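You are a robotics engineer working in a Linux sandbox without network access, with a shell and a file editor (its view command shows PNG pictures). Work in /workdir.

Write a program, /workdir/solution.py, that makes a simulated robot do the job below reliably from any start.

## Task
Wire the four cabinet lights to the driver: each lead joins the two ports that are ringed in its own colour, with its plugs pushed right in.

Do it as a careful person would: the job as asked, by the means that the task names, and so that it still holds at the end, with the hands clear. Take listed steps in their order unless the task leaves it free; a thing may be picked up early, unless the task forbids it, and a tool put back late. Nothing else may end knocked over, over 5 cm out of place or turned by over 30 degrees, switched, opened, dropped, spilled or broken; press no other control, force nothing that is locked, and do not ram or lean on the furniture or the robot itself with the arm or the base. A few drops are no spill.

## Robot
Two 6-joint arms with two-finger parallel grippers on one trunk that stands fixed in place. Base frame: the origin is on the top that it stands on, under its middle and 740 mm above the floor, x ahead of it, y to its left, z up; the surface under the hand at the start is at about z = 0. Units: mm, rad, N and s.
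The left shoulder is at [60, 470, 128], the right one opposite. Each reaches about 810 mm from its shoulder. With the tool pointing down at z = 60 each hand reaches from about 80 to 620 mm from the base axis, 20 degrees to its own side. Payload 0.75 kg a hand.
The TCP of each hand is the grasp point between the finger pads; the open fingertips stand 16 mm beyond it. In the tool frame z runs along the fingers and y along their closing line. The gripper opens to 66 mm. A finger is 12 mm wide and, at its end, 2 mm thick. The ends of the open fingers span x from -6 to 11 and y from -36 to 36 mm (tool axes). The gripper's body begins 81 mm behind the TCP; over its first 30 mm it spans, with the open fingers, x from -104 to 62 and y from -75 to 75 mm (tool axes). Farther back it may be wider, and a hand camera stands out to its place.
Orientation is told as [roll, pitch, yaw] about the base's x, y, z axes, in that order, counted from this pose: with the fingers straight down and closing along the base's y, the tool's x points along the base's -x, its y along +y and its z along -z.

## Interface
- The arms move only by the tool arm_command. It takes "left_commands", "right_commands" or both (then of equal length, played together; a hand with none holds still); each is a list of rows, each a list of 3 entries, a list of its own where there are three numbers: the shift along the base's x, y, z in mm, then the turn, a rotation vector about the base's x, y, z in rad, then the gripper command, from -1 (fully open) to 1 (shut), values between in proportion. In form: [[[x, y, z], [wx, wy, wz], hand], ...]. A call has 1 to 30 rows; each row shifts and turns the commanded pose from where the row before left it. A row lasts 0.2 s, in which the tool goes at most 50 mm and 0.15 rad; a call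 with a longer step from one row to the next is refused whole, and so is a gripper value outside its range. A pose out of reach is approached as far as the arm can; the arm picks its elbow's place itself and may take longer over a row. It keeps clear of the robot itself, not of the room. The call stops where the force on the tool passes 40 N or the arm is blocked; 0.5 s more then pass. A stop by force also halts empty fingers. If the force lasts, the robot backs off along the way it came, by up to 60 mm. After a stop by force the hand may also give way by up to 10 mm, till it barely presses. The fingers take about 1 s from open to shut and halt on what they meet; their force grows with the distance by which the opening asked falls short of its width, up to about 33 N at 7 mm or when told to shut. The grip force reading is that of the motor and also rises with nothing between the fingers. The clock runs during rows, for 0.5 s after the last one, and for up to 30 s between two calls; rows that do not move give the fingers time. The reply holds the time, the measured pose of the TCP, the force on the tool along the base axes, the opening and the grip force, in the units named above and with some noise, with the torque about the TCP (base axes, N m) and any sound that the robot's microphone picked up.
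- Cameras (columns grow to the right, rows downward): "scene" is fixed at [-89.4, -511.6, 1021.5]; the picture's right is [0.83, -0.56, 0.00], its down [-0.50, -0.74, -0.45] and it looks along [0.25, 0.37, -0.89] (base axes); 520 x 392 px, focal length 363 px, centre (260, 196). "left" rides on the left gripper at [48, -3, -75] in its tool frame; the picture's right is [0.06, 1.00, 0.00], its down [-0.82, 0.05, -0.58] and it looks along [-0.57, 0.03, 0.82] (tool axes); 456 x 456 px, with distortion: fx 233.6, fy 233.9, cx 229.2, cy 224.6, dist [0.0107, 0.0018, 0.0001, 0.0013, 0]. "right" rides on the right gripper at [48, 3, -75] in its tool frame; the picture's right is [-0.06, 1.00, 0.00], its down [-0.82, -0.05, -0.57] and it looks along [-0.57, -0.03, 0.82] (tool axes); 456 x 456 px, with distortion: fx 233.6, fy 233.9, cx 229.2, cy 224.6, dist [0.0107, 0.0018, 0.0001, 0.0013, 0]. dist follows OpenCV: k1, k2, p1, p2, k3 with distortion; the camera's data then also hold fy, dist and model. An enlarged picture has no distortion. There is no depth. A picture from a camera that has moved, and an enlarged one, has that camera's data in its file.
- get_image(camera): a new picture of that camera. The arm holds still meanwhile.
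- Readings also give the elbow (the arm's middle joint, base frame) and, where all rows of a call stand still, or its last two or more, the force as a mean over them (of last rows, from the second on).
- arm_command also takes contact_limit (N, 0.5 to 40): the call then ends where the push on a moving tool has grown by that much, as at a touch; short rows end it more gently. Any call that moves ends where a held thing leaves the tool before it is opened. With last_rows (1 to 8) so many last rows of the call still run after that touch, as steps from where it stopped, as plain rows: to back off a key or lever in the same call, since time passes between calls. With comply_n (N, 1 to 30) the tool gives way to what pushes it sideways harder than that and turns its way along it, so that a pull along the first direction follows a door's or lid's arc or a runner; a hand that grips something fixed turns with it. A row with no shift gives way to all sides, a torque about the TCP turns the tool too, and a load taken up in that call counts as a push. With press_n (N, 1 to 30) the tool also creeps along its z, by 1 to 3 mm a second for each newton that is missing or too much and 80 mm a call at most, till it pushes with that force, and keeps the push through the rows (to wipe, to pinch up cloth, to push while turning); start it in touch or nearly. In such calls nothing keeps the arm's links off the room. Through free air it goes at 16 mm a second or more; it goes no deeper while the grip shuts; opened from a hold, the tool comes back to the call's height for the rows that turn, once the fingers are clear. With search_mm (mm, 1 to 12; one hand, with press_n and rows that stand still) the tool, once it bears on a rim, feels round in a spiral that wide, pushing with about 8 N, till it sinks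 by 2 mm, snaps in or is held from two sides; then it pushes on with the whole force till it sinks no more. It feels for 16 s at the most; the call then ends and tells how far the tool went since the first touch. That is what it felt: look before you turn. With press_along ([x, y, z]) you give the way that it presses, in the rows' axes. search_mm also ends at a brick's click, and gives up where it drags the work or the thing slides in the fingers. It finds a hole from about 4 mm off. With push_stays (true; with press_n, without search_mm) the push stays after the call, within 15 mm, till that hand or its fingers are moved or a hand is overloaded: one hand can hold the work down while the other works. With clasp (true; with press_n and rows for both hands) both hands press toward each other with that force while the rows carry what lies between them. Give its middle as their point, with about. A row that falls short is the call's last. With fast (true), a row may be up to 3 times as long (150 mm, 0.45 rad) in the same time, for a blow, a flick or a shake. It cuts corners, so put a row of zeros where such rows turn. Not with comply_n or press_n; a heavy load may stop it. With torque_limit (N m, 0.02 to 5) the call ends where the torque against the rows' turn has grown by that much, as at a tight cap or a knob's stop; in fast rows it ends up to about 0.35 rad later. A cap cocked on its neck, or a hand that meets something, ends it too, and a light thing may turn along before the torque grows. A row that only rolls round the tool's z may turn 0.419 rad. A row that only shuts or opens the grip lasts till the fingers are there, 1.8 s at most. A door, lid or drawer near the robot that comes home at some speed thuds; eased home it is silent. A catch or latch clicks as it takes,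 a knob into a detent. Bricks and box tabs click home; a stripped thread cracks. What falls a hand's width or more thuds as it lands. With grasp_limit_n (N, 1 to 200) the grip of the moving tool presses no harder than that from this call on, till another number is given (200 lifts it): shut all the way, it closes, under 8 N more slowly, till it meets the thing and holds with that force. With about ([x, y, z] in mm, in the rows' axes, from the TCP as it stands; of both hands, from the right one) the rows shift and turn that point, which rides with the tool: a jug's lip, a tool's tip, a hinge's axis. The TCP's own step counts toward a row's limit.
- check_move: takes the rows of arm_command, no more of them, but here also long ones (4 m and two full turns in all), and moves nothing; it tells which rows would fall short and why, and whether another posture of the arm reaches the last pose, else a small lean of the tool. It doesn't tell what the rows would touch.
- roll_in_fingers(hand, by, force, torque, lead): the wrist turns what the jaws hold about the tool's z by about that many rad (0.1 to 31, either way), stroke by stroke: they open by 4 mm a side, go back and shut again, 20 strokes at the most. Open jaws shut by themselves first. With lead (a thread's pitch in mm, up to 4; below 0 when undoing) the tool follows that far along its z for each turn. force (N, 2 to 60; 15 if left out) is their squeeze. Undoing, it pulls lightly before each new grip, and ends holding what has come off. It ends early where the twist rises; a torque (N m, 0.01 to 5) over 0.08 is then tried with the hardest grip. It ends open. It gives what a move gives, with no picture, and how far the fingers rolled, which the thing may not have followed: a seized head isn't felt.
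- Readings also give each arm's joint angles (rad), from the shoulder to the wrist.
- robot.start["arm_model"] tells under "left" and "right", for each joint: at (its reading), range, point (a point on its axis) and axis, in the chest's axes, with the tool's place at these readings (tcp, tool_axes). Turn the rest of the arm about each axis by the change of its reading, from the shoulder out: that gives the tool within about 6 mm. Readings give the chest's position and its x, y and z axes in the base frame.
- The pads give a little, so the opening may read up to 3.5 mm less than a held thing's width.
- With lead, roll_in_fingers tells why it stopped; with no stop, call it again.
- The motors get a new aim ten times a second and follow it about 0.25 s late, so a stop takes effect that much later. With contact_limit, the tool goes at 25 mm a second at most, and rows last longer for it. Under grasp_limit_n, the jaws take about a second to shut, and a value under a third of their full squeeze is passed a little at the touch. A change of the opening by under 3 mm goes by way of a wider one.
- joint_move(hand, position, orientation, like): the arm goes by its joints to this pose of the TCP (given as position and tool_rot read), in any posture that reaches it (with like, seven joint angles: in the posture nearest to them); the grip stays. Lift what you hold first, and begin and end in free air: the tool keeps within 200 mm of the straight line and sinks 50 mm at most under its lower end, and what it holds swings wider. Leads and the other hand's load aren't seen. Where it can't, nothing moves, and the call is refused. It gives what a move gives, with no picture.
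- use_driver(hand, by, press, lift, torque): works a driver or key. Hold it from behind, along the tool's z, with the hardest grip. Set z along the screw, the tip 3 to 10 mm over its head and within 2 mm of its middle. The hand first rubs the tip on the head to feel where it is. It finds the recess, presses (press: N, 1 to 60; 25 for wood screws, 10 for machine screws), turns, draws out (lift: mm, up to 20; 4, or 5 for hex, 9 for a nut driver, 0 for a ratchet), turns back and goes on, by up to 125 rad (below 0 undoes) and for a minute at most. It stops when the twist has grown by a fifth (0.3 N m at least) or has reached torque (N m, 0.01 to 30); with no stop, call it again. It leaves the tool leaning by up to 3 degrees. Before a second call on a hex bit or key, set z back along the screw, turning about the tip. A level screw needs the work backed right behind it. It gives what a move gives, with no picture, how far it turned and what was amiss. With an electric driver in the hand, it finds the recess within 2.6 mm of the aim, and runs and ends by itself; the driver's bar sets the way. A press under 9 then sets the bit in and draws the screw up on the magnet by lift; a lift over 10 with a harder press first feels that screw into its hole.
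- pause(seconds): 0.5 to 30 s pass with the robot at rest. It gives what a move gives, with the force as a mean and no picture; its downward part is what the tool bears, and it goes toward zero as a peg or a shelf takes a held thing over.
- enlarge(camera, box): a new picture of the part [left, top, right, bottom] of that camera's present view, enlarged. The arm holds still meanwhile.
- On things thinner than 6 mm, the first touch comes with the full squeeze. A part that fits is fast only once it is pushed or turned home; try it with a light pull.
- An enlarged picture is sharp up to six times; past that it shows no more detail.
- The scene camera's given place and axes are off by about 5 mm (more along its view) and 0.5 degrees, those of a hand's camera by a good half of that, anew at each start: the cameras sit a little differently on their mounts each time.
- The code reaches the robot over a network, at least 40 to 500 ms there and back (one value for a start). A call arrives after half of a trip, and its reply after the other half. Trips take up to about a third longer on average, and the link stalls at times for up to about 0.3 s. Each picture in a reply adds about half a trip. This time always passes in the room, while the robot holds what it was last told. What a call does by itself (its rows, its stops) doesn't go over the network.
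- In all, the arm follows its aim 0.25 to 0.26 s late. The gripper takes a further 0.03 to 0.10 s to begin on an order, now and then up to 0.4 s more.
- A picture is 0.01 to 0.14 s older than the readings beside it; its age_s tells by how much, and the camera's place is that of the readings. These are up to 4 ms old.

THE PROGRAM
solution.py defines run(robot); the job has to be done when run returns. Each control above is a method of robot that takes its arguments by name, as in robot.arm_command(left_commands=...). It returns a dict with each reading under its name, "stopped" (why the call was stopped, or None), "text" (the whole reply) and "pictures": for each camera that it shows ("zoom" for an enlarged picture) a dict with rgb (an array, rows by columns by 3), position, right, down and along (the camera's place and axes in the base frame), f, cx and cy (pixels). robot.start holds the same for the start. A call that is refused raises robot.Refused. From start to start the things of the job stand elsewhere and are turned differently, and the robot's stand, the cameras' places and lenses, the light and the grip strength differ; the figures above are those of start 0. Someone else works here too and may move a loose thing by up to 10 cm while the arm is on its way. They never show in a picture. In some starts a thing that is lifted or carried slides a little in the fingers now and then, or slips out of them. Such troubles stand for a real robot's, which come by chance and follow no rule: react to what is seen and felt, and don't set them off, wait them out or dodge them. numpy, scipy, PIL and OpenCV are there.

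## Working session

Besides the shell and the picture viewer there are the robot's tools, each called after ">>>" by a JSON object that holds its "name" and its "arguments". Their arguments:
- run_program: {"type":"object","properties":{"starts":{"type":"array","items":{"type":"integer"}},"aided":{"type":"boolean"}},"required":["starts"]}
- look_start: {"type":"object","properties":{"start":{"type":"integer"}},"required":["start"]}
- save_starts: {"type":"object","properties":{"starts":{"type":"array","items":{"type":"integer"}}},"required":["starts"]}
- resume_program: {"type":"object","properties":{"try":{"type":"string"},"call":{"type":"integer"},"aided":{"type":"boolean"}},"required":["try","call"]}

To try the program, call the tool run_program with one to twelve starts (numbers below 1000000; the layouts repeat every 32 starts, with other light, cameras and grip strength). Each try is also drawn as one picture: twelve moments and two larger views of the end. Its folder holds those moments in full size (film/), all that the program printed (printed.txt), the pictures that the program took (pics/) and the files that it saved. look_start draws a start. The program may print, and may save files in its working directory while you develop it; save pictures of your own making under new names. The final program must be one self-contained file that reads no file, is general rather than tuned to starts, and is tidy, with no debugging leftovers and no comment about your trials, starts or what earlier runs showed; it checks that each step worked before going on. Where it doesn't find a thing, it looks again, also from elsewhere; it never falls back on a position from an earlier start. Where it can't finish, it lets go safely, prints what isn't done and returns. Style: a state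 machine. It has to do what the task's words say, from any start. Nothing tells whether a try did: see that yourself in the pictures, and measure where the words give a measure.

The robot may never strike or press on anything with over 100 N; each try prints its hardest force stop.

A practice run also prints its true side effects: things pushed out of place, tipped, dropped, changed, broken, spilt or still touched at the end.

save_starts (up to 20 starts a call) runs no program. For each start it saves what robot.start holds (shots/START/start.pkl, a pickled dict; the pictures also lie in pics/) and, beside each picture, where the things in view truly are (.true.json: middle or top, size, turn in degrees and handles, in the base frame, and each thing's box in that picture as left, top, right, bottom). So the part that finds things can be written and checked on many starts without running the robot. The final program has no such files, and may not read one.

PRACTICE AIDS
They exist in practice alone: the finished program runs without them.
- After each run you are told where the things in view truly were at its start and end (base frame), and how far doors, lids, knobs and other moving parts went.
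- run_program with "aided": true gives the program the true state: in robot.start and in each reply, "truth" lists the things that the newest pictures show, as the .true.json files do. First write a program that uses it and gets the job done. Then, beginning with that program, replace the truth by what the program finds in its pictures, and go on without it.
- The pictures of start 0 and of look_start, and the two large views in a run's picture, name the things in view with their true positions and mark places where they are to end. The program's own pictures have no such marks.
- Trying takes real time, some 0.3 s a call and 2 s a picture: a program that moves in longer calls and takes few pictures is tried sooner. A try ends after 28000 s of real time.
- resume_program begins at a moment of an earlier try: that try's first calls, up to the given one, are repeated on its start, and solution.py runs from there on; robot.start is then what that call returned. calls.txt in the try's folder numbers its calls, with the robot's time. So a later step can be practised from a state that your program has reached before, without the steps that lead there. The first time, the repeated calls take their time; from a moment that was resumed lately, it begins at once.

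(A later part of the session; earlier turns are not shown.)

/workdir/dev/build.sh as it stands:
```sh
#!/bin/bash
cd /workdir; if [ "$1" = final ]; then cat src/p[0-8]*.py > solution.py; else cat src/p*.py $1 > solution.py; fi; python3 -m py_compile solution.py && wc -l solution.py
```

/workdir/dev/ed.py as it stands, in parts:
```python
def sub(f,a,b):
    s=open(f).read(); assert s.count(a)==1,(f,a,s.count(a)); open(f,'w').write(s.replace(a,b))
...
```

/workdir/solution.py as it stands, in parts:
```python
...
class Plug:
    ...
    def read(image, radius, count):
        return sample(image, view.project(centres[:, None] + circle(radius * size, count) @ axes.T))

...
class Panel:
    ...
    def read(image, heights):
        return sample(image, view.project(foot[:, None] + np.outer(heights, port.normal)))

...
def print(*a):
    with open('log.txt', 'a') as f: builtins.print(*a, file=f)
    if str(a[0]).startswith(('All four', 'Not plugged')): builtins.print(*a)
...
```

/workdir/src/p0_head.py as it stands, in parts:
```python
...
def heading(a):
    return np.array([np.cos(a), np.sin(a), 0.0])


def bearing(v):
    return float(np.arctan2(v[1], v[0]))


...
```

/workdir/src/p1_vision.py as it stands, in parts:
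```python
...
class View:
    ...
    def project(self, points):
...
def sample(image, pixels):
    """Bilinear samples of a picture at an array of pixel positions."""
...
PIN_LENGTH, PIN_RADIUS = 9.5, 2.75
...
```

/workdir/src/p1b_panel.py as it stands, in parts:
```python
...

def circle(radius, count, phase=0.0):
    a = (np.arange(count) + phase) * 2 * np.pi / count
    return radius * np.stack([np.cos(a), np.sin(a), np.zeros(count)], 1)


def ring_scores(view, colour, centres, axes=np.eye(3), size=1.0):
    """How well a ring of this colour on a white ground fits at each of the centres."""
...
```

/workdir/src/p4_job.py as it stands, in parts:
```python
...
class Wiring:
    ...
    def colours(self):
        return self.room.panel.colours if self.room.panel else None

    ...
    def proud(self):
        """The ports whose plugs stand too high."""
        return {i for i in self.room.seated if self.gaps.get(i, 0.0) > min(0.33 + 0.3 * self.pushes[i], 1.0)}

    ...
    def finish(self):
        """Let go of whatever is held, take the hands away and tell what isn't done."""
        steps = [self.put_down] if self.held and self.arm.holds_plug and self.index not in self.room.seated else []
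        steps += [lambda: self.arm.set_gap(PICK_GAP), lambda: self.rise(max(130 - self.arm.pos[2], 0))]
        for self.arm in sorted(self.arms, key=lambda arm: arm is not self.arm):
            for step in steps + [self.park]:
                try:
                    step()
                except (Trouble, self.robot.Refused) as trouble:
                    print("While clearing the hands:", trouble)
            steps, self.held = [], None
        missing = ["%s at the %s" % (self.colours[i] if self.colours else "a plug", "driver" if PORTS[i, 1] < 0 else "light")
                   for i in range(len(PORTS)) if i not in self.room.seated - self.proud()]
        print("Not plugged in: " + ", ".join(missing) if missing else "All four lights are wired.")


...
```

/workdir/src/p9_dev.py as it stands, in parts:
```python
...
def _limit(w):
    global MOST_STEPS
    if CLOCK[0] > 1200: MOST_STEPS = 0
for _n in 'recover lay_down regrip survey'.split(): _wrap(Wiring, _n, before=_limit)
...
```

```bash
cd /workdir; cat src/p1_vision.py; cat dev/sum.sh dev/log.sh dev/brief.sh dev/mp.sh dev/ed.py
```

```text
# ---------------------------------------------------------------- pictures

HUES = {"red": (2, 9, 16), "yellow": (50, 14, 22), "green": (128, 22, 40), "blue": (219, 16, 30)}


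class View:
    """A picture with its camera, placed in the base frame as the arm reads it."""

    def __init__(self, picture):
        self.rgb = cv2.GaussianBlur(np.asarray(picture["rgb"], np.float32), (0, 0), 0.7)
        self.pos = np.array(picture["position"], float)
        axes = np.stack([picture["right"], picture["down"], picture["along"]], 1)
        self.axes = Rotation.from_matrix(axes).as_matrix()
        self.focal = np.array([picture["f"], picture.get("fy", picture["f"])], float)
        self.centre = np.array([picture["cx"], picture["cy"]], float) - 0.5
        self.dist = np.array(picture.get("dist", np.zeros(5)), float)
        self.size = np.array(self.rgb.shape[1::-1])
        self._tints = {}

    def depth(self, points):
        return (np.asarray(points) - self.pos) @ self.axes[:, 2]

    def project(self, points):
        local = (np.asarray(points, float) - self.pos) @ self.axes
        xy = np.clip(local[..., :2] / np.maximum(local[..., 2:], 1.0), -2, 2)
        if self.dist.any():
            k1, k2, p1, p2, k3 = self.dist
            x, y = xy[..., 0], xy[..., 1]
            r2 = np.minimum(x * x + y * y, 2.5)
            gain = 1 + r2 * (k1 + r2 * (k2 + r2 * k3))
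            xy = np.stack([x * gain + 2 * p1 * x * y + p2 * (r2 + 2 * x * x),
                           y * gain + p1 * (r2 + 2 * y * y) + 2 * p2 * x * y], -1)
        return xy * self.focal + self.centre

    def rays(self, pixels):
        xy = (np.asarray(pixels, float).reshape(-1, 1, 2) - self.centre) / self.focal
        xy = cv2.undistortPoints(xy, np.eye(3), self.dist)[:, 0]
        return np.c_[xy, np.ones(len(xy))] @ self.axes.T

    def on_level(self, pixels, z):
        rays = self.rays(pixels)
        return self.pos + rays * ((z - self.pos[2]) / np.minimum(rays[:, 2:], -1e-3))

    def shows(self, pixels, margin=2):
        return ((pixels >= margin) & (pixels <= self.size - 1 - margin)).all(-1)

    def pixels_per_mm(self, point):
        return self.focal[0] / max(float(self.depth(point)), 20.0)

    def tint(self, colour):
        """How strongly each pixel has this colour: its saturation, where the hue is right."""
        if colour not in self._tints:
            hue, full, none = HUES[colour]
            hsv = cv2.cvtColor(self.rgb / 255, cv2.COLOR_RGB2HSV)
            off = np.abs((hsv[..., 0] - hue + 180) % 360 - 180)
            gate = np.clip((none - off) / (none - full), 0, 1)
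            lit = np.clip((hsv[..., 2] - 0.07) / 0.1, 0, 1)
            self._tints[colour] = (hsv[..., 1] * gate * lit).astype(np.float32)
        return self._tints[colour]

    def other_tint(self, colour):
        if "not " + colour not in self._tints:
            self._tints["not " + colour] = np.max([self.tint(other) for other in HUES if other != colour], 0)
        return self._tints["not " + colour]

    def whiteness(self):
        """1 where a pixel is light and without colour, 0 where it is dark or coloured."""
        if "white" not in self._tints:
            high, low = self.rgb.max(2), self.rgb.min(2)
            grey = np.clip((0.3 - (high - low) / (high + 1)) / 0.15, 0, 1)
            self._tints["white"] = (grey * np.clip((high - 80) / 60, 0, 1)).astype(np.float32)
        return self._tints["white"]


def sample(image, pixels):
    """Bilinear samples of a picture at an array of pixel positions."""
    shape = pixels.shape[:-1]
    flat = pixels.reshape(-1, 2).astype(np.float32)
    rows = -(-len(flat) // 1024)
    grid = np.zeros((rows * 1024, 2), np.float32)
    grid[:len(flat)] = flat
    out = cv2.remap(image, grid.reshape(rows, 1024, 2), None, cv2.INTER_LINEAR,
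                    borderMode=cv2.BORDER_REPLICATE)
    return out.reshape((-1,) + image.shape[2:])[:len(flat)].reshape(shape + image.shape[2:])


def find_edges(view, colour, pixels, normals, reach, least_tint):
    """Along each outward normal, where the colour ends. Gives the places, whether each is
    a clear edge, and the colour just outside it."""
    step, half = 0.5, 6
    n = int(np.ceil(reach / step))
    along = np.arange(-n - half, n + half + 1) * step
    track = pixels[:, None] + normals[:, None] * along[None, :, None]
    tint = sample(view.tint(colour), track)
    total = np.concatenate([np.zeros((len(pixels), 1)), np.cumsum(tint, 1)], 1)
    mid = np.arange(half, half + 2 * n + 1)
    inside = (total[:, mid] - total[:, mid - half]) / half
    outside = (total[:, mid + half + 1] - total[:, mid + 1]) / half
    fall = inside - outside
    best = np.argmax(fall * (1 - 0.35 * (along[mid] / max(reach, 1)) ** 2), 1)
    index = np.arange(len(pixels))
    coarse = along[mid][best]
    good = (fall[index, best] > min(0.09, 0.6 * least_tint)) & (inside[index, best] > least_tint)

    # The edge itself lies where a pixel is an even mixture of the two sides.
    fine = np.arange(-8, 9) * step
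    rgb = sample(view.rgb, pixels[:, None] + normals[:, None] * (coarse[:, None] + fine)[..., None])
    inner, outer = rgb[:, :3].mean(1), rgb[:, -3:].mean(1)
    across = inner - outer
    share = np.einsum("ijk,ik->ij", rgb - outer[:, None], across) / ((across ** 2).sum(1)[:, None] + 1)
    shift = np.clip(share[:, 2:-2], 0, 1).sum(1) * step - 6.5 * step
    found = pixels + normals * (coarse + np.clip(shift, -2, 2))[:, None]
    return found, good & view.shows(found, 4), outer


def image_normals(view, points, outward, tangents):
    """Unit normals in the picture of a curve in space, on the side of `outward`."""
    base = view.project(points)
    along = unit(view.project(points + 0.1 * tangents) - base)
    normals = np.stack([along[:, 1], -along[:, 0]], 1)
    side = np.sign(((view.project(points + 0.1 * outward) - base) * normals).sum(1))
    return base, normals * side[:, None]


# ---------------------------------------------------------------- plugs

PIN_LENGTH, PIN_RADIUS = 9.5, 2.75
BODY_LENGTH, BODY_RADIUS = 24.0, 6.5
SLEEVE_LENGTH, SLEEVE_RADII = 10.0, (4.4, 2.7)


class Plug:
    """A plug's pose: the middle of the face that the pin stands on, and the way the pin points."""

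    def __init__(self, face, axis, quality=0.0):
        self.face, self.axis = np.array(face, float), unit(axis)
        self.quality, self.misfit = quality, 0.5     # the share of its outline that was seen, and how far off in mm

    def at(self, s):
        return self.face + self.axis * s

    @property
    def tip(self):
        return self.at(PIN_LENGTH)

    @property
    def middle(self):
        return self.at(-BODY_LENGTH / 2)

    @property
    def tail(self):
        return self.at(-BODY_LENGTH - SLEEVE_LENGTH)

    @property
    def dip(self):
        """The angle by which the pin points below the level."""
        return float(np.arcsin(-self.axis[2]))

    @property
    def slant(self):
        """Of a plug in the tool frame: its angle to the tool's x."""
        return float(np.arctan2(self.axis[2], self.axis[0]))

    @property
    def bottom(self):
        rim = BODY_RADIUS * np.cos(self.dip)
        return min(self.tip[2] - 0.3 * rim, self.face[2] - rim, self.at(-BODY_LENGTH)[2] - rim)

    def moved(self, axes, shift):
        return Plug(axes @ self.face + shift, axes @ self.axis, self.quality)


def plug_outline(plug, eye):
    """Points of the coloured part's outline seen from `eye`, with their outward
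    directions, tangents and the name of the stretch that each belongs to."""
    a = plug.axis
    offset = eye - plug.face
    ahead = offset @ a
    near = offset - ahead * a
    distance = max(norm(near), 2 * BODY_RADIUS)
    near = unit(near)
    side = np.cross(a, near)
    parts = []

    def flank(name, s, r):
        for sign in (1, -1):
            k = (r / distance)[:, None]
            out = k * near + sign * np.sqrt(1 - k * k) * side
            parts.append((plug.face + s[:, None] * a + r[:, None] * out, out, np.tile(a, (len(s), 1)), name))

    def rim(name, s, t, sign, way):
        t = t[:, None] / BODY_RADIUS
        c = np.sqrt(1 - t * t)
        points = plug.at(s) + BODY_RADIUS * (sign * c * near + t * side)
        parts.append((points, np.tile(way * a, (len(t), 1)), c * side - sign * t * near, name))

    flank("flank", np.linspace(-1, -23, 23), np.full(23, BODY_RADIUS))
    s = np.linspace(0.3, 0.9, 6)
    flank("sleeve", -BODY_LENGTH - s * SLEEVE_LENGTH, SLEEVE_RADII[0] + s * np.diff(SLEEVE_RADII))
    t = np.array([3.4, 3.9, 4.4, 4.9, 5.3, 5.7])
    rim("front", 0.0, np.r_[t, -t], 1 if ahead < 0 else -1, 1)
    rim("neck", 0.0, np.linspace(-2.6, 2.6, 7), 1, 1)
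    t = np.array([5.2, 5.5, 5.8])
    rim("rear", -BODY_LENGTH, np.r_[t, -t], 1 if ahead > -BODY_LENGTH else -1, -1)
    names = np.concatenate([[p[3]] * len(p[0]) for p in parts])
    return [np.concatenate([p[k] for p in parts]) for k in range(3)] + [names]


def fit_plug(view, colour, guess, prior, reaches, usable=None):
    """Fit a plug's outline to the picture. `prior(plug)` gives further residuals."""
    plug = guess
    for reach in reaches:
        scale = view.pixels_per_mm(plug.middle)
        points, outward, tangents, names = plug_outline(plug, view.pos)
        pixels, normals = image_normals(view, points, outward, tangents)
        found, good, _ = find_edges(view, colour, pixels, normals, max(reach * scale, 1.5), 0.25)
        wanted = view.shows(pixels, 4)
        if (view.pos - plug.face) @ plug.axis > 0:
            wanted &= names != "neck"
        if usable:
            wanted &= usable(points, names)
        under_cable = sample(view.other_tint(colour), pixels - scale * normals) > 0.4
        if under_cable.mean() < 0.4:
            wanted &= ~under_cable
        good &= wanted
        if good.sum() < 10:
            return Plug(plug.face, plug.axis, 0.0)
        across = np.linalg.svd(plug.axis[None])[2][1:]
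        tolerance = max(0.5, 0.25 * reach * scale) if reach > 0.7 else 0.5

        def varied(x, base=plug, across=across):
            axis = unit(base.axis + 0.05 * x[3:] @ across)
            return Plug(base.middle + x[:3] + axis * BODY_LENGTH / 2, axis)

        def misses(x):
            model = view.project(plug_outline(varied(x), view.pos)[0])
            return ((model - found) * normals).sum(1)

        def cost(x):
            miss = misses(x)[good] / tolerance
            return np.r_[np.sign(miss) * np.sqrt(np.log1p(miss ** 2)), prior(varied(x))]

        x = least_squares(cost, np.zeros(5), method="lm", max_nfev=90).x
        close = good & (np.abs(misses(x)) < max(1.0, 0.25 * scale))
        plug = varied(x)
        parts = [wanted & np.isin(names, part) for part in (["flank"], ["sleeve"], ["front", "neck"], ["rear"])]
        plug.quality = np.mean([close[part].mean() for part in parts if part.any()])
        plug.misfit = np.mean(np.where(good, np.minimum(np.abs(misses(x)) / scale, 0.5), 0.5)[wanted])
    return plug


def patch(s_range, t_values, count):
    s, t = np.meshgrid(np.linspace(*s_range, count), t_values)
    return np.stack([s.ravel(), t.ravel()], 1)


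PLUG_PATCHES = {
    "front": patch((-11, -2), (-4.5, -2, 2, 4.5), 3),
    "back": patch((-22, -13), (-4.5, -2, 2, 4.5), 3),
    "sleeve": patch((-32, -26), (-1, 1), 3),
    "pin": patch((3, 7), (-1, 1), 3),
    "left": patch((-22, -2), (9, 10.5), 5),
    "right": patch((-22, -2), (-9, -10.5), 5),
    "waist": patch((-34, -28), (-6.5, 6.5), 3),
}


def plug_candidates(view, colour, level, most=6):
    """Places in the picture that look like a plug lying with its axis at height `level`."""
    tint = view.tint(colour)
    rows, columns = np.nonzero(cv2.erode(tint, np.ones((3, 3), np.uint8)) > 0.3)
    if not len(rows):
        return []
    spots = view.on_level(np.c_[columns, rows], level)
    spots = spots[np.linalg.norm(spots - view.pos, axis=1) < 650]
    spots = np.unique(np.round(spots / [2, 2, 1]), axis=0) * [2, 2, 1]
    if not len(spots):
        return []
    circle = np.array([4.2 * heading(a) for a in np.arange(8) * np.pi / 4])
    thick = np.sort(sample(tint, view.project(spots[:, None] + circle)), 1)[:, 1]
    spots = spots[np.argsort(-thick)[:min(int((thick > 0.27).sum()), 2500)]]
    if not len(spots):
        return []

    yaws = np.arange(36) * np.pi / 18
    scores = np.zeros((len(spots), len(yaws)))
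    for k, yaw in enumerate(yaws):
        frame = np.stack([heading(yaw), heading(yaw + np.pi / 2)])
        mean = {name: sample(tint, view.project(spots[:, None] + (points + [12, 0]) @ frame)).mean(1)
                for name, points in PLUG_PATCHES.items()}
        body = np.minimum(np.minimum(mean["front"], mean["back"]), mean["sleeve"] * 1.3)
        around = 0.4 * mean["pin"] + 0.2 * (mean["left"] + mean["right"] + mean["waist"])
        scores[:, k] = body - around
    best = scores.max(1)
    found = []
    while len(found) < most and best.max() > 0.12:
        i = int(np.argmax(best))
        axis = heading(yaws[np.argmax(scores[i])])
        found.append(Plug(spots[i] + 12 * axis, axis, best[i]))
        best[np.linalg.norm(spots - spots[i], axis=1) < 11] = 0
    return found


def refit_plug(view, colour, guess, dips):
    """Fit a loose plug. It may lie flat, or rest on its pin with the cable holding its tail
    up. These look much alike from above, so the fit is started from each of the `dips`."""
    def prior(plug):
        return [(plug.middle[2] - guess.middle[2]) / 12.0, plug.dip / (0.3 if plug.dip > 0 else 0.06)]

    axes = [rot_z(bearing(guess.axis)) @ rot_y(dip)[:, 0] for dip in dips]
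    plug = min((fit_plug(view, colour, Plug(guess.middle + axis * BODY_LENGTH / 2, axis), prior, (3.0, 2.0, 1.0, 0.6))
                for axis in axes), key=lambda fit: fit.misfit)
    if sample(view.tint(colour), view.project([plug.at(s) for s in (5, 6.5, 8)])).mean() > 0.4:
        plug.quality *= 0.8
    return plug


def loose_plugs(view, colour, levels, may_be, expected=()):
    """The loose plugs of a colour in a close picture, the best fit first."""
    guesses = [guess for level in levels for guess in plug_candidates(view, colour, level, 4) if may_be(guess)]
    guesses += expected
    kept = []
    for plug in sorted((refit_plug(view, colour, guess, rad([0, 20])) for guess in guesses), key=lambda p: -p.quality):
        apart = [angle_between(plug.middle - view.pos, k.middle - view.pos) * view.depth(k.middle) for k in kept]
        if plug.quality > 0.5 and min(apart, default=99) > 9:
            kept.append(min(plug, refit_plug(view, colour, plug, rad([12, 36])), key=lambda fit: fit.misfit))
    return [plug for plug in kept if plug.quality > 0.6]
#!/bin/bash
# sum.sh runprefix : one block a start with the notable events
cd /workdir; for R in runs/$1*; do
echo "## $R: $(grep -c SEATED $R/printed.txt) seated, $(grep -c '== lay_down' $R/printed.txt) lay, $(grep -c "heard: pop" $R/printed.txt) pop, $(grep -c "heard: thud" $R/printed.txt) thud; $(grep -E 'All four|Not plugged' $R/printed.txt)"
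awk '/^== /{last=$0} /^Setback|^Not at rest|Traceback|Error/{print "   " NR ": " last " | " $0}' $R/printed.txt | cut -c1-150 | head -${N:-7}; done
#!/bin/bash
# log.sh run [from] [to]
cd /workdir; R=$(ls -d runs/$1* | tail -1)
grep -v -E "^      [lr] t.*\['stops so far[^,]*, the hardest at [0-9]+ N'\] *$" $R/printed.txt | grep -v "^   mount" | sed -n "${2:-1},${3:-9999}p" | cut -c1-${W:-190}
#!/bin/bash
# brief.sh run from to : compact log
cd /workdir; R=$(ls -d runs/$1* | tail -1)
sed -n "${2:-1},${3:-9999}p" $R/printed.txt | grep -v "^   mount" | sed -E "s/'stopped in row [0-9]+ \((left|right) hand\): it sank.*//; s/the (left|right) tool went since the first touch/went/; s/Plug\(//g; s/ held \[[^]]*\]//; s/ +/ /g; s/\[ /[/g; s/\.[0-9]([] ])/\1/g; s/\.([] ])/\1/g" | cut -c1-${W:-130}
#!/bin/bash
# mp.sh cols scale run:pic,pic run:pic ...
cd /workdir; c=$1; s=$2; shift 2; F=""
for a in "$@"; do R=$(ls -d runs/${a%%:*} | tail -1); L=($(ls $R/pics/*.png | tail -n +4)); for k in $(echo ${a##*:} | tr , ' '); do F="$F ${L[$((k-1))]}"; done; done
python3 dev/m.py a $c $s $F
def sub(f,a,b):
    s=open(f).read(); assert s.count(a)==1,(f,a,s.count(a)); open(f,'w').write(s.replace(a,b))
def between(f,a,b,new):
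    s=open(f).read(); i=s.index(a); j=s.index(b,i) if b else len(s); open(f,'w').write(s[:i]+new+s[j:])
H,V,P,A,R,J,D=['/workdir/src/'+n+'.py' for n in 'p0_head p1_vision p1b_panel p2_arm p3_room p4_job p9_dev'.split()]
```

```bash
cd /workdir; rm -rf src_v6; cp -r src src_v6; dev/build.sh
```

```text
1794 solution.py
```

>>> {"name": "run_program", "arguments": {"starts": [20,21]}}

```text
start 20: the program ran to its end; ended at 792 s after 599 calls; force stops 0; side effects: none; picture: runs/027_start20/film.png
truly, at the start (base frame, mm): red light lead middle [389.0, 594.0, 3.0]; red barrel plug middle [338.0, 504.0, 7.0], turned -48.0 degrees; red barrel plug middle [378.0, 491.0, 7.0], turned 174.0 degrees; yellow light lead middle [323.0, 560.0, 4.0]; yellow barrel plug middle [280.0, 466.0, 6.0], turned 144.0 degrees; green light lead middle [326.0, -445.0, 3.0]; green barrel plug middle [319.0, -343.0, 7.0], turned -178.0 degrees; green barrel plug middle [361.0, -349.0, 7.0], turned -35.0 degrees; blue light lead middle [241.0, -472.0, 3.0]; blue barrel plug middle [225.0, -370.0, 7.0], turned -47.0 degrees; blue barrel plug middle [267.0, -373.0, 7.0], turned -16.0 degrees; cabinet light panel middle [267.0, 61.0, 21.0], turned -89.0 degrees
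truly, at the end (base frame, mm): red light lead middle [245.0, 148.0, 63.0]; red barrel plug middle [213.0, 85.0, 54.0], turned -111.0 degrees; yellow light lead middle [258.0, 150.0, 62.0]; yellow barrel plug middle [285.0, 111.0, 46.0], turned -157.0 degrees; yellow barrel plug middle [212.0, 135.0, 54.0], turned -177.0 degrees; green light lead middle [261.0, 36.0, 124.0]; green barrel plug middle [215.0, -15.0, 54.0], turned -78.0 degrees; green barrel plug middle [287.0, 11.0, 47.0], turned -71.0 degrees; blue light lead middle [288.0, 8.0, 75.0]; blue barrel plug middle [290.0, -89.0, 46.0], turned -16.0 degrees; blue barrel plug middle [214.0, 35.0, 55.0], turned -86.0 degrees; cabinet light panel middle [267.0, 61.0, 21.0], turned -89.0 degrees
All four lights are wired.

start 21: the program ran to its end; ended at 966 s after 579 calls; force stops 0; side effects: none; picture: runs/027_start21/film.png
truly, at the start (base frame, mm): red light lead middle [371.0, 569.0, 3.0]; red barrel plug middle [378.0, 467.0, 7.0], turned -108.0 degrees; red barrel plug middle [419.0, 478.0, 7.0], turned -152.0 degrees; yellow light lead middle [288.0, 590.0, 3.0]; green light lead middle [314.0, -506.0, 3.0]; green barrel plug middle [314.0, -403.0, 7.0], turned -179.0 degrees; green barrel plug middle [355.0, -411.0, 7.0], turned -47.0 degrees; blue light lead middle [211.0, -480.0, 3.0]; blue barrel plug middle [219.0, -377.0, 7.0], turned -60.0 degrees; blue barrel plug middle [259.0, -389.0, 7.0], turned -28.0 degrees; cabinet light panel middle [257.0, 14.0, 21.0], turned -92.0 degrees
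truly, at the end (base frame, mm): red light lead middle [250.0, 91.0, 72.0]; red barrel plug middle [281.0, 164.0, 47.0], turned 152.0 degrees; red barrel plug middle [204.0, 40.0, 54.0], turned -111.0 degrees; yellow light lead middle [288.0, 86.0, 57.0]; yellow barrel plug middle [206.0, 90.0, 54.0], turned -25.0 degrees; yellow barrel plug middle [278.0, 63.0, 46.0], turned -122.0 degrees; green light lead middle [273.0, -44.0, 64.0]; green barrel plug middle [275.0, -37.0, 47.0], turned -66.0 degrees; green barrel plug middle [201.0, -60.0, 54.0], turned 30.0 degrees; blue light lead middle [269.0, -38.0, 65.0]; blue barrel plug middle [272.0, -137.0, 46.0], turned -22.0 degrees; blue barrel plug middle [203.0, -10.0, 54.0], turned -60.0 degrees
All four lights are wired.
```

```bash
cd /workdir; ls runs/027_start20; cat > dev/cplog.sh <<'E'
#!/bin/bash
cd /workdir; for R in runs/$1*; do f=$(find $R -name log.txt | head -1); [ -n "$f" ] && cp $f $R/printed.txt; done
E
chmod +x dev/cplog.sh; dev/cplog.sh 027; N=9 dev/sum.sh 027; grep -E "relax|opened|SEATED|examine" runs/027_start20/printed.txt | head -60
```

```text
calls.txt
film
film.png
log.txt
pics
printed.txt
solution.py
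## runs/027_start20: 8 seated, 0 lay, 0 pop, 0 thud; All four lights are wired.
   76: == align t135 pic33 left yellow 5 | Setback: something keeps the hand from the yellow port
   113: == approach t205 pic54 right blue 2 | Setback: the blue plug isn't where it was
## runs/027_start21: 8 seated, 0 lay, 0 pop, 0 thud; All four lights are wired.
      relax [211.6  94.7  65.4] F 7.5
    SEATED red off along -1.6 across -1.1 h -9.6
      opened [210.   94.2  62.5] F 2.1 23.8
    examine 1 pic18 q0.54 0.00 
      relax [295.1 123.   58.7] F 6.2
    SEATED yellow off along -1.7 across -1.1 h -9.4
      opened [295.1 122.3  56.7] F 3.4 24.6
    examine 5 pic47 q0.50 0.00 
      relax [215.9  27.9  63.4] F 5.9
    SEATED blue off along -1.9 across 0.5 h -10.7
      opened [215.6  27.3  63. ] F -1.5 23.8
    examine 2 pic76 q0.56 0.00 
      relax [292.8   4.5  57. ] F 6.3
    SEATED green off along -4.0 across 1.1 h -12.5
      opened [292.8   4.5  57.1] F -0.4 23.8
    examine 6 pic97 q0.52 0.00 
      relax [207.1 -23.   61.6] F 8.3
    SEATED green off along -1.8 across 0.6 h -11.2
      opened [207.1 -23.1  61.4] F -1.8 23.8
    examine 3 pic112 q0.54 0.00 
      relax [295.5 -96.8  53.8] F 5.7
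    SEATED blue off along -1.4 across 0.9 h -11.2
      opened [295.1 -96.9  53.9] F 0.1 23.8
    examine 7 pic127 q0.50 0.01 
      relax [215.9 133.1  75.4] F 3.6
    SEATED yellow off along -1.5 across 0.6 h -10.5
      opened [216.1 134.   74.2] F 3.2 23.8
    examine 0 pic161 q0.54 0.07 
      relax [283.6 220.3  58.8] F 8.2
    SEATED red off along -1.6 across -0.6 h -9.6
      opened [282.  219.1  57. ] F 4.3 23.8
    examine 4 pic178 q0.39 None 
    examine 0 pic181 None None 
    examine 1 pic182 q0.52 0.00 
    examine 4 pic183 q0.56 0.00 
    examine 5 pic184 q0.56 None 
    examine 0 pic186 None None 
    examine 5 pic187 q0.56 None 
    examine 0 pic189 q0.56 0.00 
    examine 5 pic190 q0.56 0.00 
    examine 2 pic192 q0.37 None 
    examine 3 pic193 None None 
    examine 6 pic194 q0.56 None 
    examine 7 pic195 q0.56 0.00 
    examine 2 pic197 None None 
    examine 3 pic198 q0.56 None 
    examine 6 pic199 q0.57 None 
    examine 2 pic201 q0.44 0.00 
    examine 3 pic202 None None 
    examine 6 pic203 q0.56 None 
    examine 3 pic205 q0.54 None 
    examine 6 pic206 q0.56 0.00 
    examine 3 pic208 q0.54 0.00 
```

View /workdir/runs/027_start20/film.png

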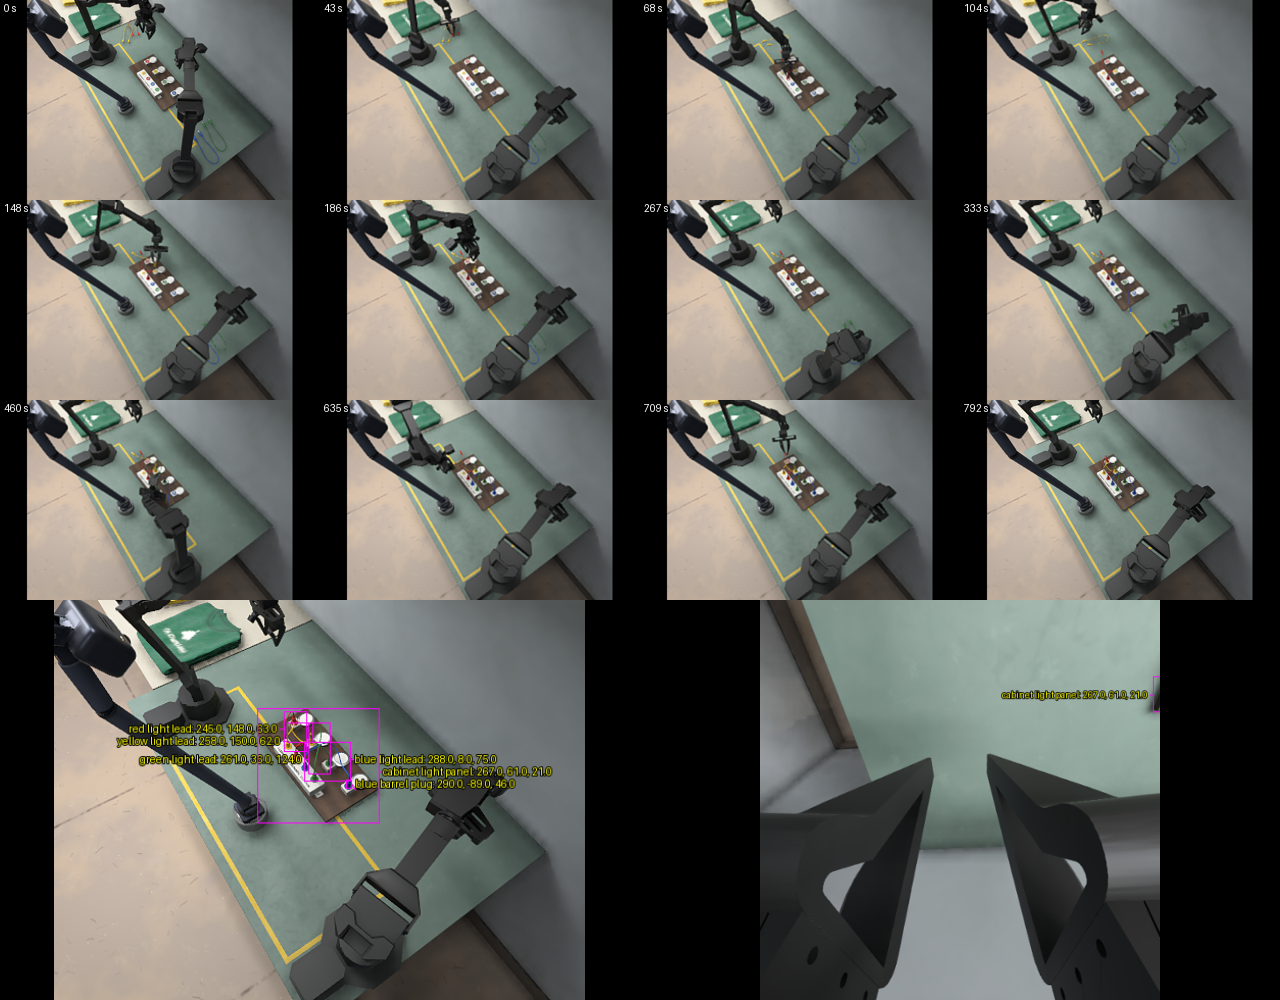

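```bash
cd /workdir; dev/brief.sh 027_start20 55 125; grep -E "^== |examine" runs/027_start21/printed.txt | awk '{printf "%s | ", $0} NR%4==0{print ""}' | sed 's/  */ /g' | cut -c1-200
```

```text
 again [239 496 13] brg 166 dip -3 q1.00 m0.03) tool [252 494 41 ]
 hold False [0 -35] room 28
 again [240 495 13] brg 166 dip -1 q1.00 m0.05) tool [258 490 23 ]
 hold False [0 -35] room 29
 again [240 495 14 ] brg 166 dip -1 q1.00 m0.04) tool [259 489 23]
 hold False [0 -35] room 29
 again [240 495 13] brg 166 dip -1 q1.00 m0.04) tool [262 490 22]
 hold False [0 -35] room 29
 again [240 495 13] brg 166 dip -2 q1.00 m0.04) tool [262 490 22]
 hold False [0 -35] room 29
 again [240 495 13] brg 166 dip -2 q1.00 m0.04) tool [262 490 22]
 hold False [0 -35] room 29
 grip ang 30 ahead 6 q1.00 True
== carry t127 pic32 left yellow 5
 grip ang 28 ahead 6 q0.70 True
== align t135 pic33 left yellow 5
 port [279 121 31] q0.67 off along 27 across 3 h 47 az 50 ang 28 ahead 6 q0.70
 port [278 117 36] q0.69 off along 4 across 4 h 14 az 50 ang 28 ahead 6 q0.76
 port [279 117 37] q0.56 off along 1 across 2 h 2 az 50 ang 28 ahead 6 q0.81
 port [282 121 38] q0.48 off along -4 across -1 h 1 az 50 ang 28 ahead 6 q0.85
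 port [279 118 36] q0.61 off along 5 across 1 h 6 az 50 ang 28 ahead 6 q0.82
Setback: something keeps the hand from the yellow port
== recover t146 pic38 left yellow 5
 grip ang 30 ahead 6 q0.88 True
== carry t148 pic39 left yellow 5
 grip ang 30 ahead 6 q0.88 True
== align t153 pic40 left yellow 5
 port [286 125 34] q0.91 off along -7 across -2 h 33 az 20 ang 30 ahead 6 q0.88
 port [286 124 36] q0.81 off along 1 across 2 h 17 az 20 ang 30 ahead 6 q0.70
 port [286 122 36] q0.78 off along 1 across 3 h 2 az 20 ang 30 ahead 6 q0.77
 port [287 123 37] q0.70 off along 1 across 0 h 2 az 20 ang 30 ahead 6 q0.87
== insert t164 pic44 left yellow 5
 port [287 122 37] q0.72 off along 0 across -0 h -1 az 20 ang 30 ahead 6 q0.85
 port [286 122 37] q0.69 off along -1 across 0 h -2 az 20 ang 30 ahead 6 q0.85
== push t167 pic46 left yellow 5
 push [295 122 65] F 7 q5 1.76
 push [295 122 63] F 8 q5 1.76
 push [295 123 63 ] F 12 q5 1.76
 push [295 123 62] F 10 q5 1.76
 l t172 n1 [295 122 59 ] F [-6 0 9] gap 11 q5 1.75 ['heard: snap']
 push [295 122 59 ] F 9 q5 1.75
 push [294 122 59 ] F 13 q5 1.75
 push [294 122 59 ] F 16 q5 1.75
 relax [295 123 58] F 6.2
 SEATED yellow off along -1 across -1 h -9.4
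== release t175 pic46 left yellow 5
 opened [295 122 56] F 3 24.6
 examine 5 pic47 q0.50 0.00 
== survey t181 pic47 left yellow 5
 panel (array([278.9, 92.2, 2]), -87, 'yrbgrygb')
== choose t186 pic48 left yellow 5
== survey t194 pic48 right blue 2
 panel (array([263.7, 62.1, 1]), -88, 'yrbgrygb')
== choose t200 pic49 right blue 2
== find t200 pic49 right blue 2
 spot blue [[251 -503 40 ] brg 140 dip -0 q0.89 m0.16)]
== approach t205 pic54 right blue 2
Setback: the blue plug isn't where it was
== recover t222 pic56 right blue 2
== survey t222 pic56 right blue 2
 panel (array([263.9, 63.2, 1]), -88, 'yrbgrygb')
== choose t231 pic57 right blue 2
== find t231 pic57 right blue 2
 spot blue [[263 -360 8] brg 88 dip 1 q1.00 m0.07)]
== approach t238 pic60 right blue 2
 again [269 -360 4] brg 87 dip 1 q1.00 m0.05) tool [261 -387 95]
 hold False [0 -40] room 7
== grasp t256 pic61 right blue 2
 again [268 -361 5] brg 87 dip 1 q1.00 m0.04) tool [265 -381 33]
== start t0 pic0 left None None | == survey t10 pic0 left None None | == choose t16 pic1 left None None | == find t16 pic1 left red 1 | 
== approach t23 pic3 left red 1 | == grasp t36 pic4 left red 1 | == carry t61 pic11 left red 1 | == align t73 pic12 left red 1 | 
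== insert t100 pic18 left red 1 | == push t108 pic21 left red 1 | == release t117 pic21 left red 1 | examine 1 pic22 q0.56 0.00 | 
== survey t125 pic22 left red 1 | == choose t134 pic23 left red 1 | == find t134 pic23 left yellow 5 | == approach t158 pic30 left yellow 5 | 
== grasp t172 pic31 left yellow 5 | == carry t183 pic34 left yellow 5 | == align t194 pic35 left yellow 5 | == insert t206 pic39 left yellow 5 | 
== push t214 pic42 left yellow 5 | == release t223 pic42 left yellow 5 | examine 5 pic43 q0.52 0.00 | == survey t230 pic43 left yellow 5 | 
== choose t239 pic44 left yellow 5 | == survey t246 pic44 right blue 2 | == choose t252 pic45 right blue 2 | == find t252 pic45 right blue 2 | 
== approach t259 pic47 right blue 2 | == grasp t273 pic48 right blue 2 | == carry t296 pic55 right blue 2 | == align t309 pic56 right blue 2 | 
== insert t328 pic61 right blue 2 | == push t333 pic63 right blue 2 | == release t346 pic63 right blue 2 | examine 2 pic64 q0.54 0.00 | 
== survey t356 pic64 right blue 2 | == choose t364 pic65 right blue 2 | == find t364 pic65 right green 6 | == approach t370 pic67 right green 6 | 
== grasp t391 pic68 right green 6 | == carry t406 pic73 right green 6 | == align t420 pic74 right green 6 | == insert t441 pic79 right green 6 | 
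== push t450 pic82 right green 6 | == release t460 pic82 right green 6 | examine 6 pic83 q0.56 0.00 | == survey t468 pic83 right green 6 | 
== choose t476 pic84 right green 6 | == find t476 pic84 right green 3 | == approach t483 pic86 right green 3 | == grasp t495 pic87 right green 3 | 
== carry t516 pic93 right green 3 | == align t526 pic94 right green 3 | == insert t544 pic98 right green 3 | == push t554 pic101 right green 3 | 
== release t562 pic101 right green 3 | examine 3 pic102 q0.54 0.00 | == survey t571 pic102 right green 3 | == choose t579 pic103 right green 3 | 
== find t579 pic103 right blue 7 | == approach t583 pic105 right blue 7 | == grasp t600 pic106 right blue 7 | == carry t617 pic111 right blue 7 | 
== align t627 pic112 right blue 7 | == insert t644 pic117 right blue 7 | == push t654 pic121 right blue 7 | == release t661 pic121 right blue 7 | 
 examine 7 pic122 q0.35 None | == survey t670 pic122 right blue 7 | == choose t678 pic123 right blue 7 | == survey t690 pic123 left yellow 0 | 
== choose t696 pic124 left yellow 0 | == find t696 pic124 left yellow 0 | == approach t700 pic126 left yellow 0 | == grasp t717 pic127 left yellow 0 | 
== carry t730 pic131 left yellow 0 | == align t740 pic132 left yellow 0 | == insert t752 pic136 left yellow 0 | == push t758 pic138 left yellow 0 | 
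== release t766 pic138 left yellow 0 | examine 0 pic139 q0.56 0.00 | == survey t774 pic139 left yellow 0 | == choose t782 pic140 left yellow 0 | 
== find t782 pic140 left red 4 | == approach t786 pic142 left red 4 | == grasp t803 pic143 left red 4 | == carry t822 pic149 left red 4 | 
== align t830 pic150 left red 4 | == insert t854 pic155 left red 4 | == push t859 pic157 left red 4 | == release t869 pic157 left red 4 | 
 examine 4 pic158 q0.39 0.11 | == survey t877 pic158 left red 4 | == choose t886 pic159 left red 4 | == inspect t886 pic159 left red 4 | 
 examine 0 pic161 q0.43 None | examine 1 pic162 None None | examine 4 pic163 None None | examine 5 pic164 None None | 
 examine 0 pic166 q0.54 None | examine 1 pic167 q0.48 None | examine 4 pic168 q0.56 None | examine 5 pic169 q0.52 None | 
 examine 0 pic171 q0.56 0.00 | examine 1 pic172 q0.54 0.00 | examine 4 pic173 q0.54 None | examine 5 pic174 None None | 
 examine 4 pic176 q0.54 0.00 | examine 5 pic177 None None | examine 2 pic179 None None | examine 3 pic180 q0.48 None | 
 examine 6 pic181 q0.56 0.00 | examine 7 pic182 q0.56 0.00 | examine 2 pic184 q0.50 None | examine 3 pic185 q0.56 None | 
 examine 2 pic187 q0.41 0.00 | examine 3 pic188 q0.56 0.00 | examine 5 pic190 q0.44 0.00 | == finish t955 pic190 right red 4 | 
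```

```bash
cd /workdir; dev/build.sh final; awk 'length>120{print FILENAME": "FNR": "length}' src/p[0-8]*.py; python3 - <<'E'
import ast,re,collections
s=open('solution.py').read()
t=ast.parse(s)
defs=set()
for n in ast.walk(t):
    if isinstance(n,(ast.FunctionDef,ast.ClassDef)): defs.add(n.name)
    if isinstance(n,ast.Name) and isinstance(n.ctx,ast.Store): defs.add(n.id)
    if isinstance(n,ast.Attribute) and isinstance(n.ctx,ast.Store): defs.add(n.attr)
    if isinstance(n,ast.arg): defs.add(n.arg)
loads=collections.Counter()
for n in ast.walk(t):
    if isinstance(n,ast.Name) and isinstance(n.ctx,ast.Load): loads[n.id]+=1
    if isinstance(n,ast.Attribute) and isinstance(n.ctx,ast.Load): loads[n.attr]+=1
print([d for d in defs if not loads[d]])
for f in ast.walk(t):
    if isinstance(f,ast.FunctionDef):
        st={n.id for n in ast.walk(f) if isinstance(n,ast.Name) and isinstance(n.ctx,ast.Store)}|{a.arg for a in f.args.args}
        ld={n.id for n in ast.walk(f) if isinstance(n,ast.Name) and isinstance(n.ctx,ast.Load)}
        u=st-ld-{'_','self'}
        if u: print(f.name,u)
E
head -20 solution.py; ls src
```

```text
1734 solution.py
src/p4_job.py: 673: 125
['_', '__init__', 'PIN_RADIUS']
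import itertools
import re
from collections import Counter, namedtuple

import cv2
import numpy as np
from scipy.optimize import least_squares
from scipy.spatial.transform import Rotation

UP = np.array([0.0, 0.0, 1.0])
rad = np.radians


class Trouble(Exception):
    """A step didn't work."""


# ---------------------------------------------------------------- geometry

def first(option):
p0_head.py
p1_vision.py
p1b_panel.py
p2_arm.py
p3_room.py
p4_job.py
p9_dev.py
```

```bash
cd /workdir; PYTHONPATH=dev python3 - <<'E'
from ed import *
sub(H,'import itertools\n','''"""Wire the four cabinet lights to the driver: each lead joins the two ports ringed in its colour.

One hand works at a time while the other rests. The arms' readings are some millimetres off, so every
fine move is steered by the hand's own camera, which shows the fingers, the plug and the port together.
For each of the eight plugs the state machine `Wiring` goes through

    survey -> choose -> find -> approach -> grasp -> carry -> align -> insert -> push -> release

and at the end through `inspect` and `finish`. `lay_down` and `sweep_out` mend a poor grip, `revisit` and
`regrip` push a plug that stands too high, and `recover` takes up the work after a step that failed.
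Lengths are in mm, angles in rad and forces in N.
"""
import itertools
''')
sub(V,'PIN_LENGTH, PIN_RADIUS = 9.5, 2.75','PIN_LENGTH = 9.5')
sub(J,'''        missing = ["%s at the %s" % (self.colours[i] if self.colours else "a plug", "driver" if PORTS[i, 1] < 0 else "light")
                   for i in range(len(PORTS)) if i not in self.room.seated - self.proud()]
''','''        missing = ["%s at the %s" % (colour, "driver" if PORTS[i, 1] < 0 else "light")
                   for i, colour in enumerate(self.colours or ["a plug"] * len(PORTS))
                   if i not in self.room.seated - self.proud()]
''')
sub(V,'''    circle = np.array([4.2 * heading(a) for a in np.arange(8) * np.pi / 4])
    thick = np.sort(sample(tint, view.project(spots[:, None] + circle)), 1)[:, 1]
''','''    thick = np.sort(sample(tint, view.project(spots[:, None] + circle(4.2, 8))), 1)[:, 1]
''')
sub(P,'''def circle(radius, count, phase=0.0):
    a = (np.arange(count) + phase) * 2 * np.pi / count
    return radius * np.stack([np.cos(a), np.sin(a), np.zeros(count)], 1)


''','')
sub(H,'''def bearing(v):''','''def circle(radius, count):
    a = np.arange(count) * 2 * np.pi / count
    return radius * np.stack([np.cos(a), np.sin(a), np.zeros(count)], 1)


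def bearing(v):''')
E
grep -n "circle(" src/*.py | grep -E "circle\([^()]*,[^()]*,"; sed -i 's/CLOCK\[0\] > 1200/CLOCK[0] > 1500/' src/p9_dev.py; dev/build.sh
```

```text
1806 solution.py
```

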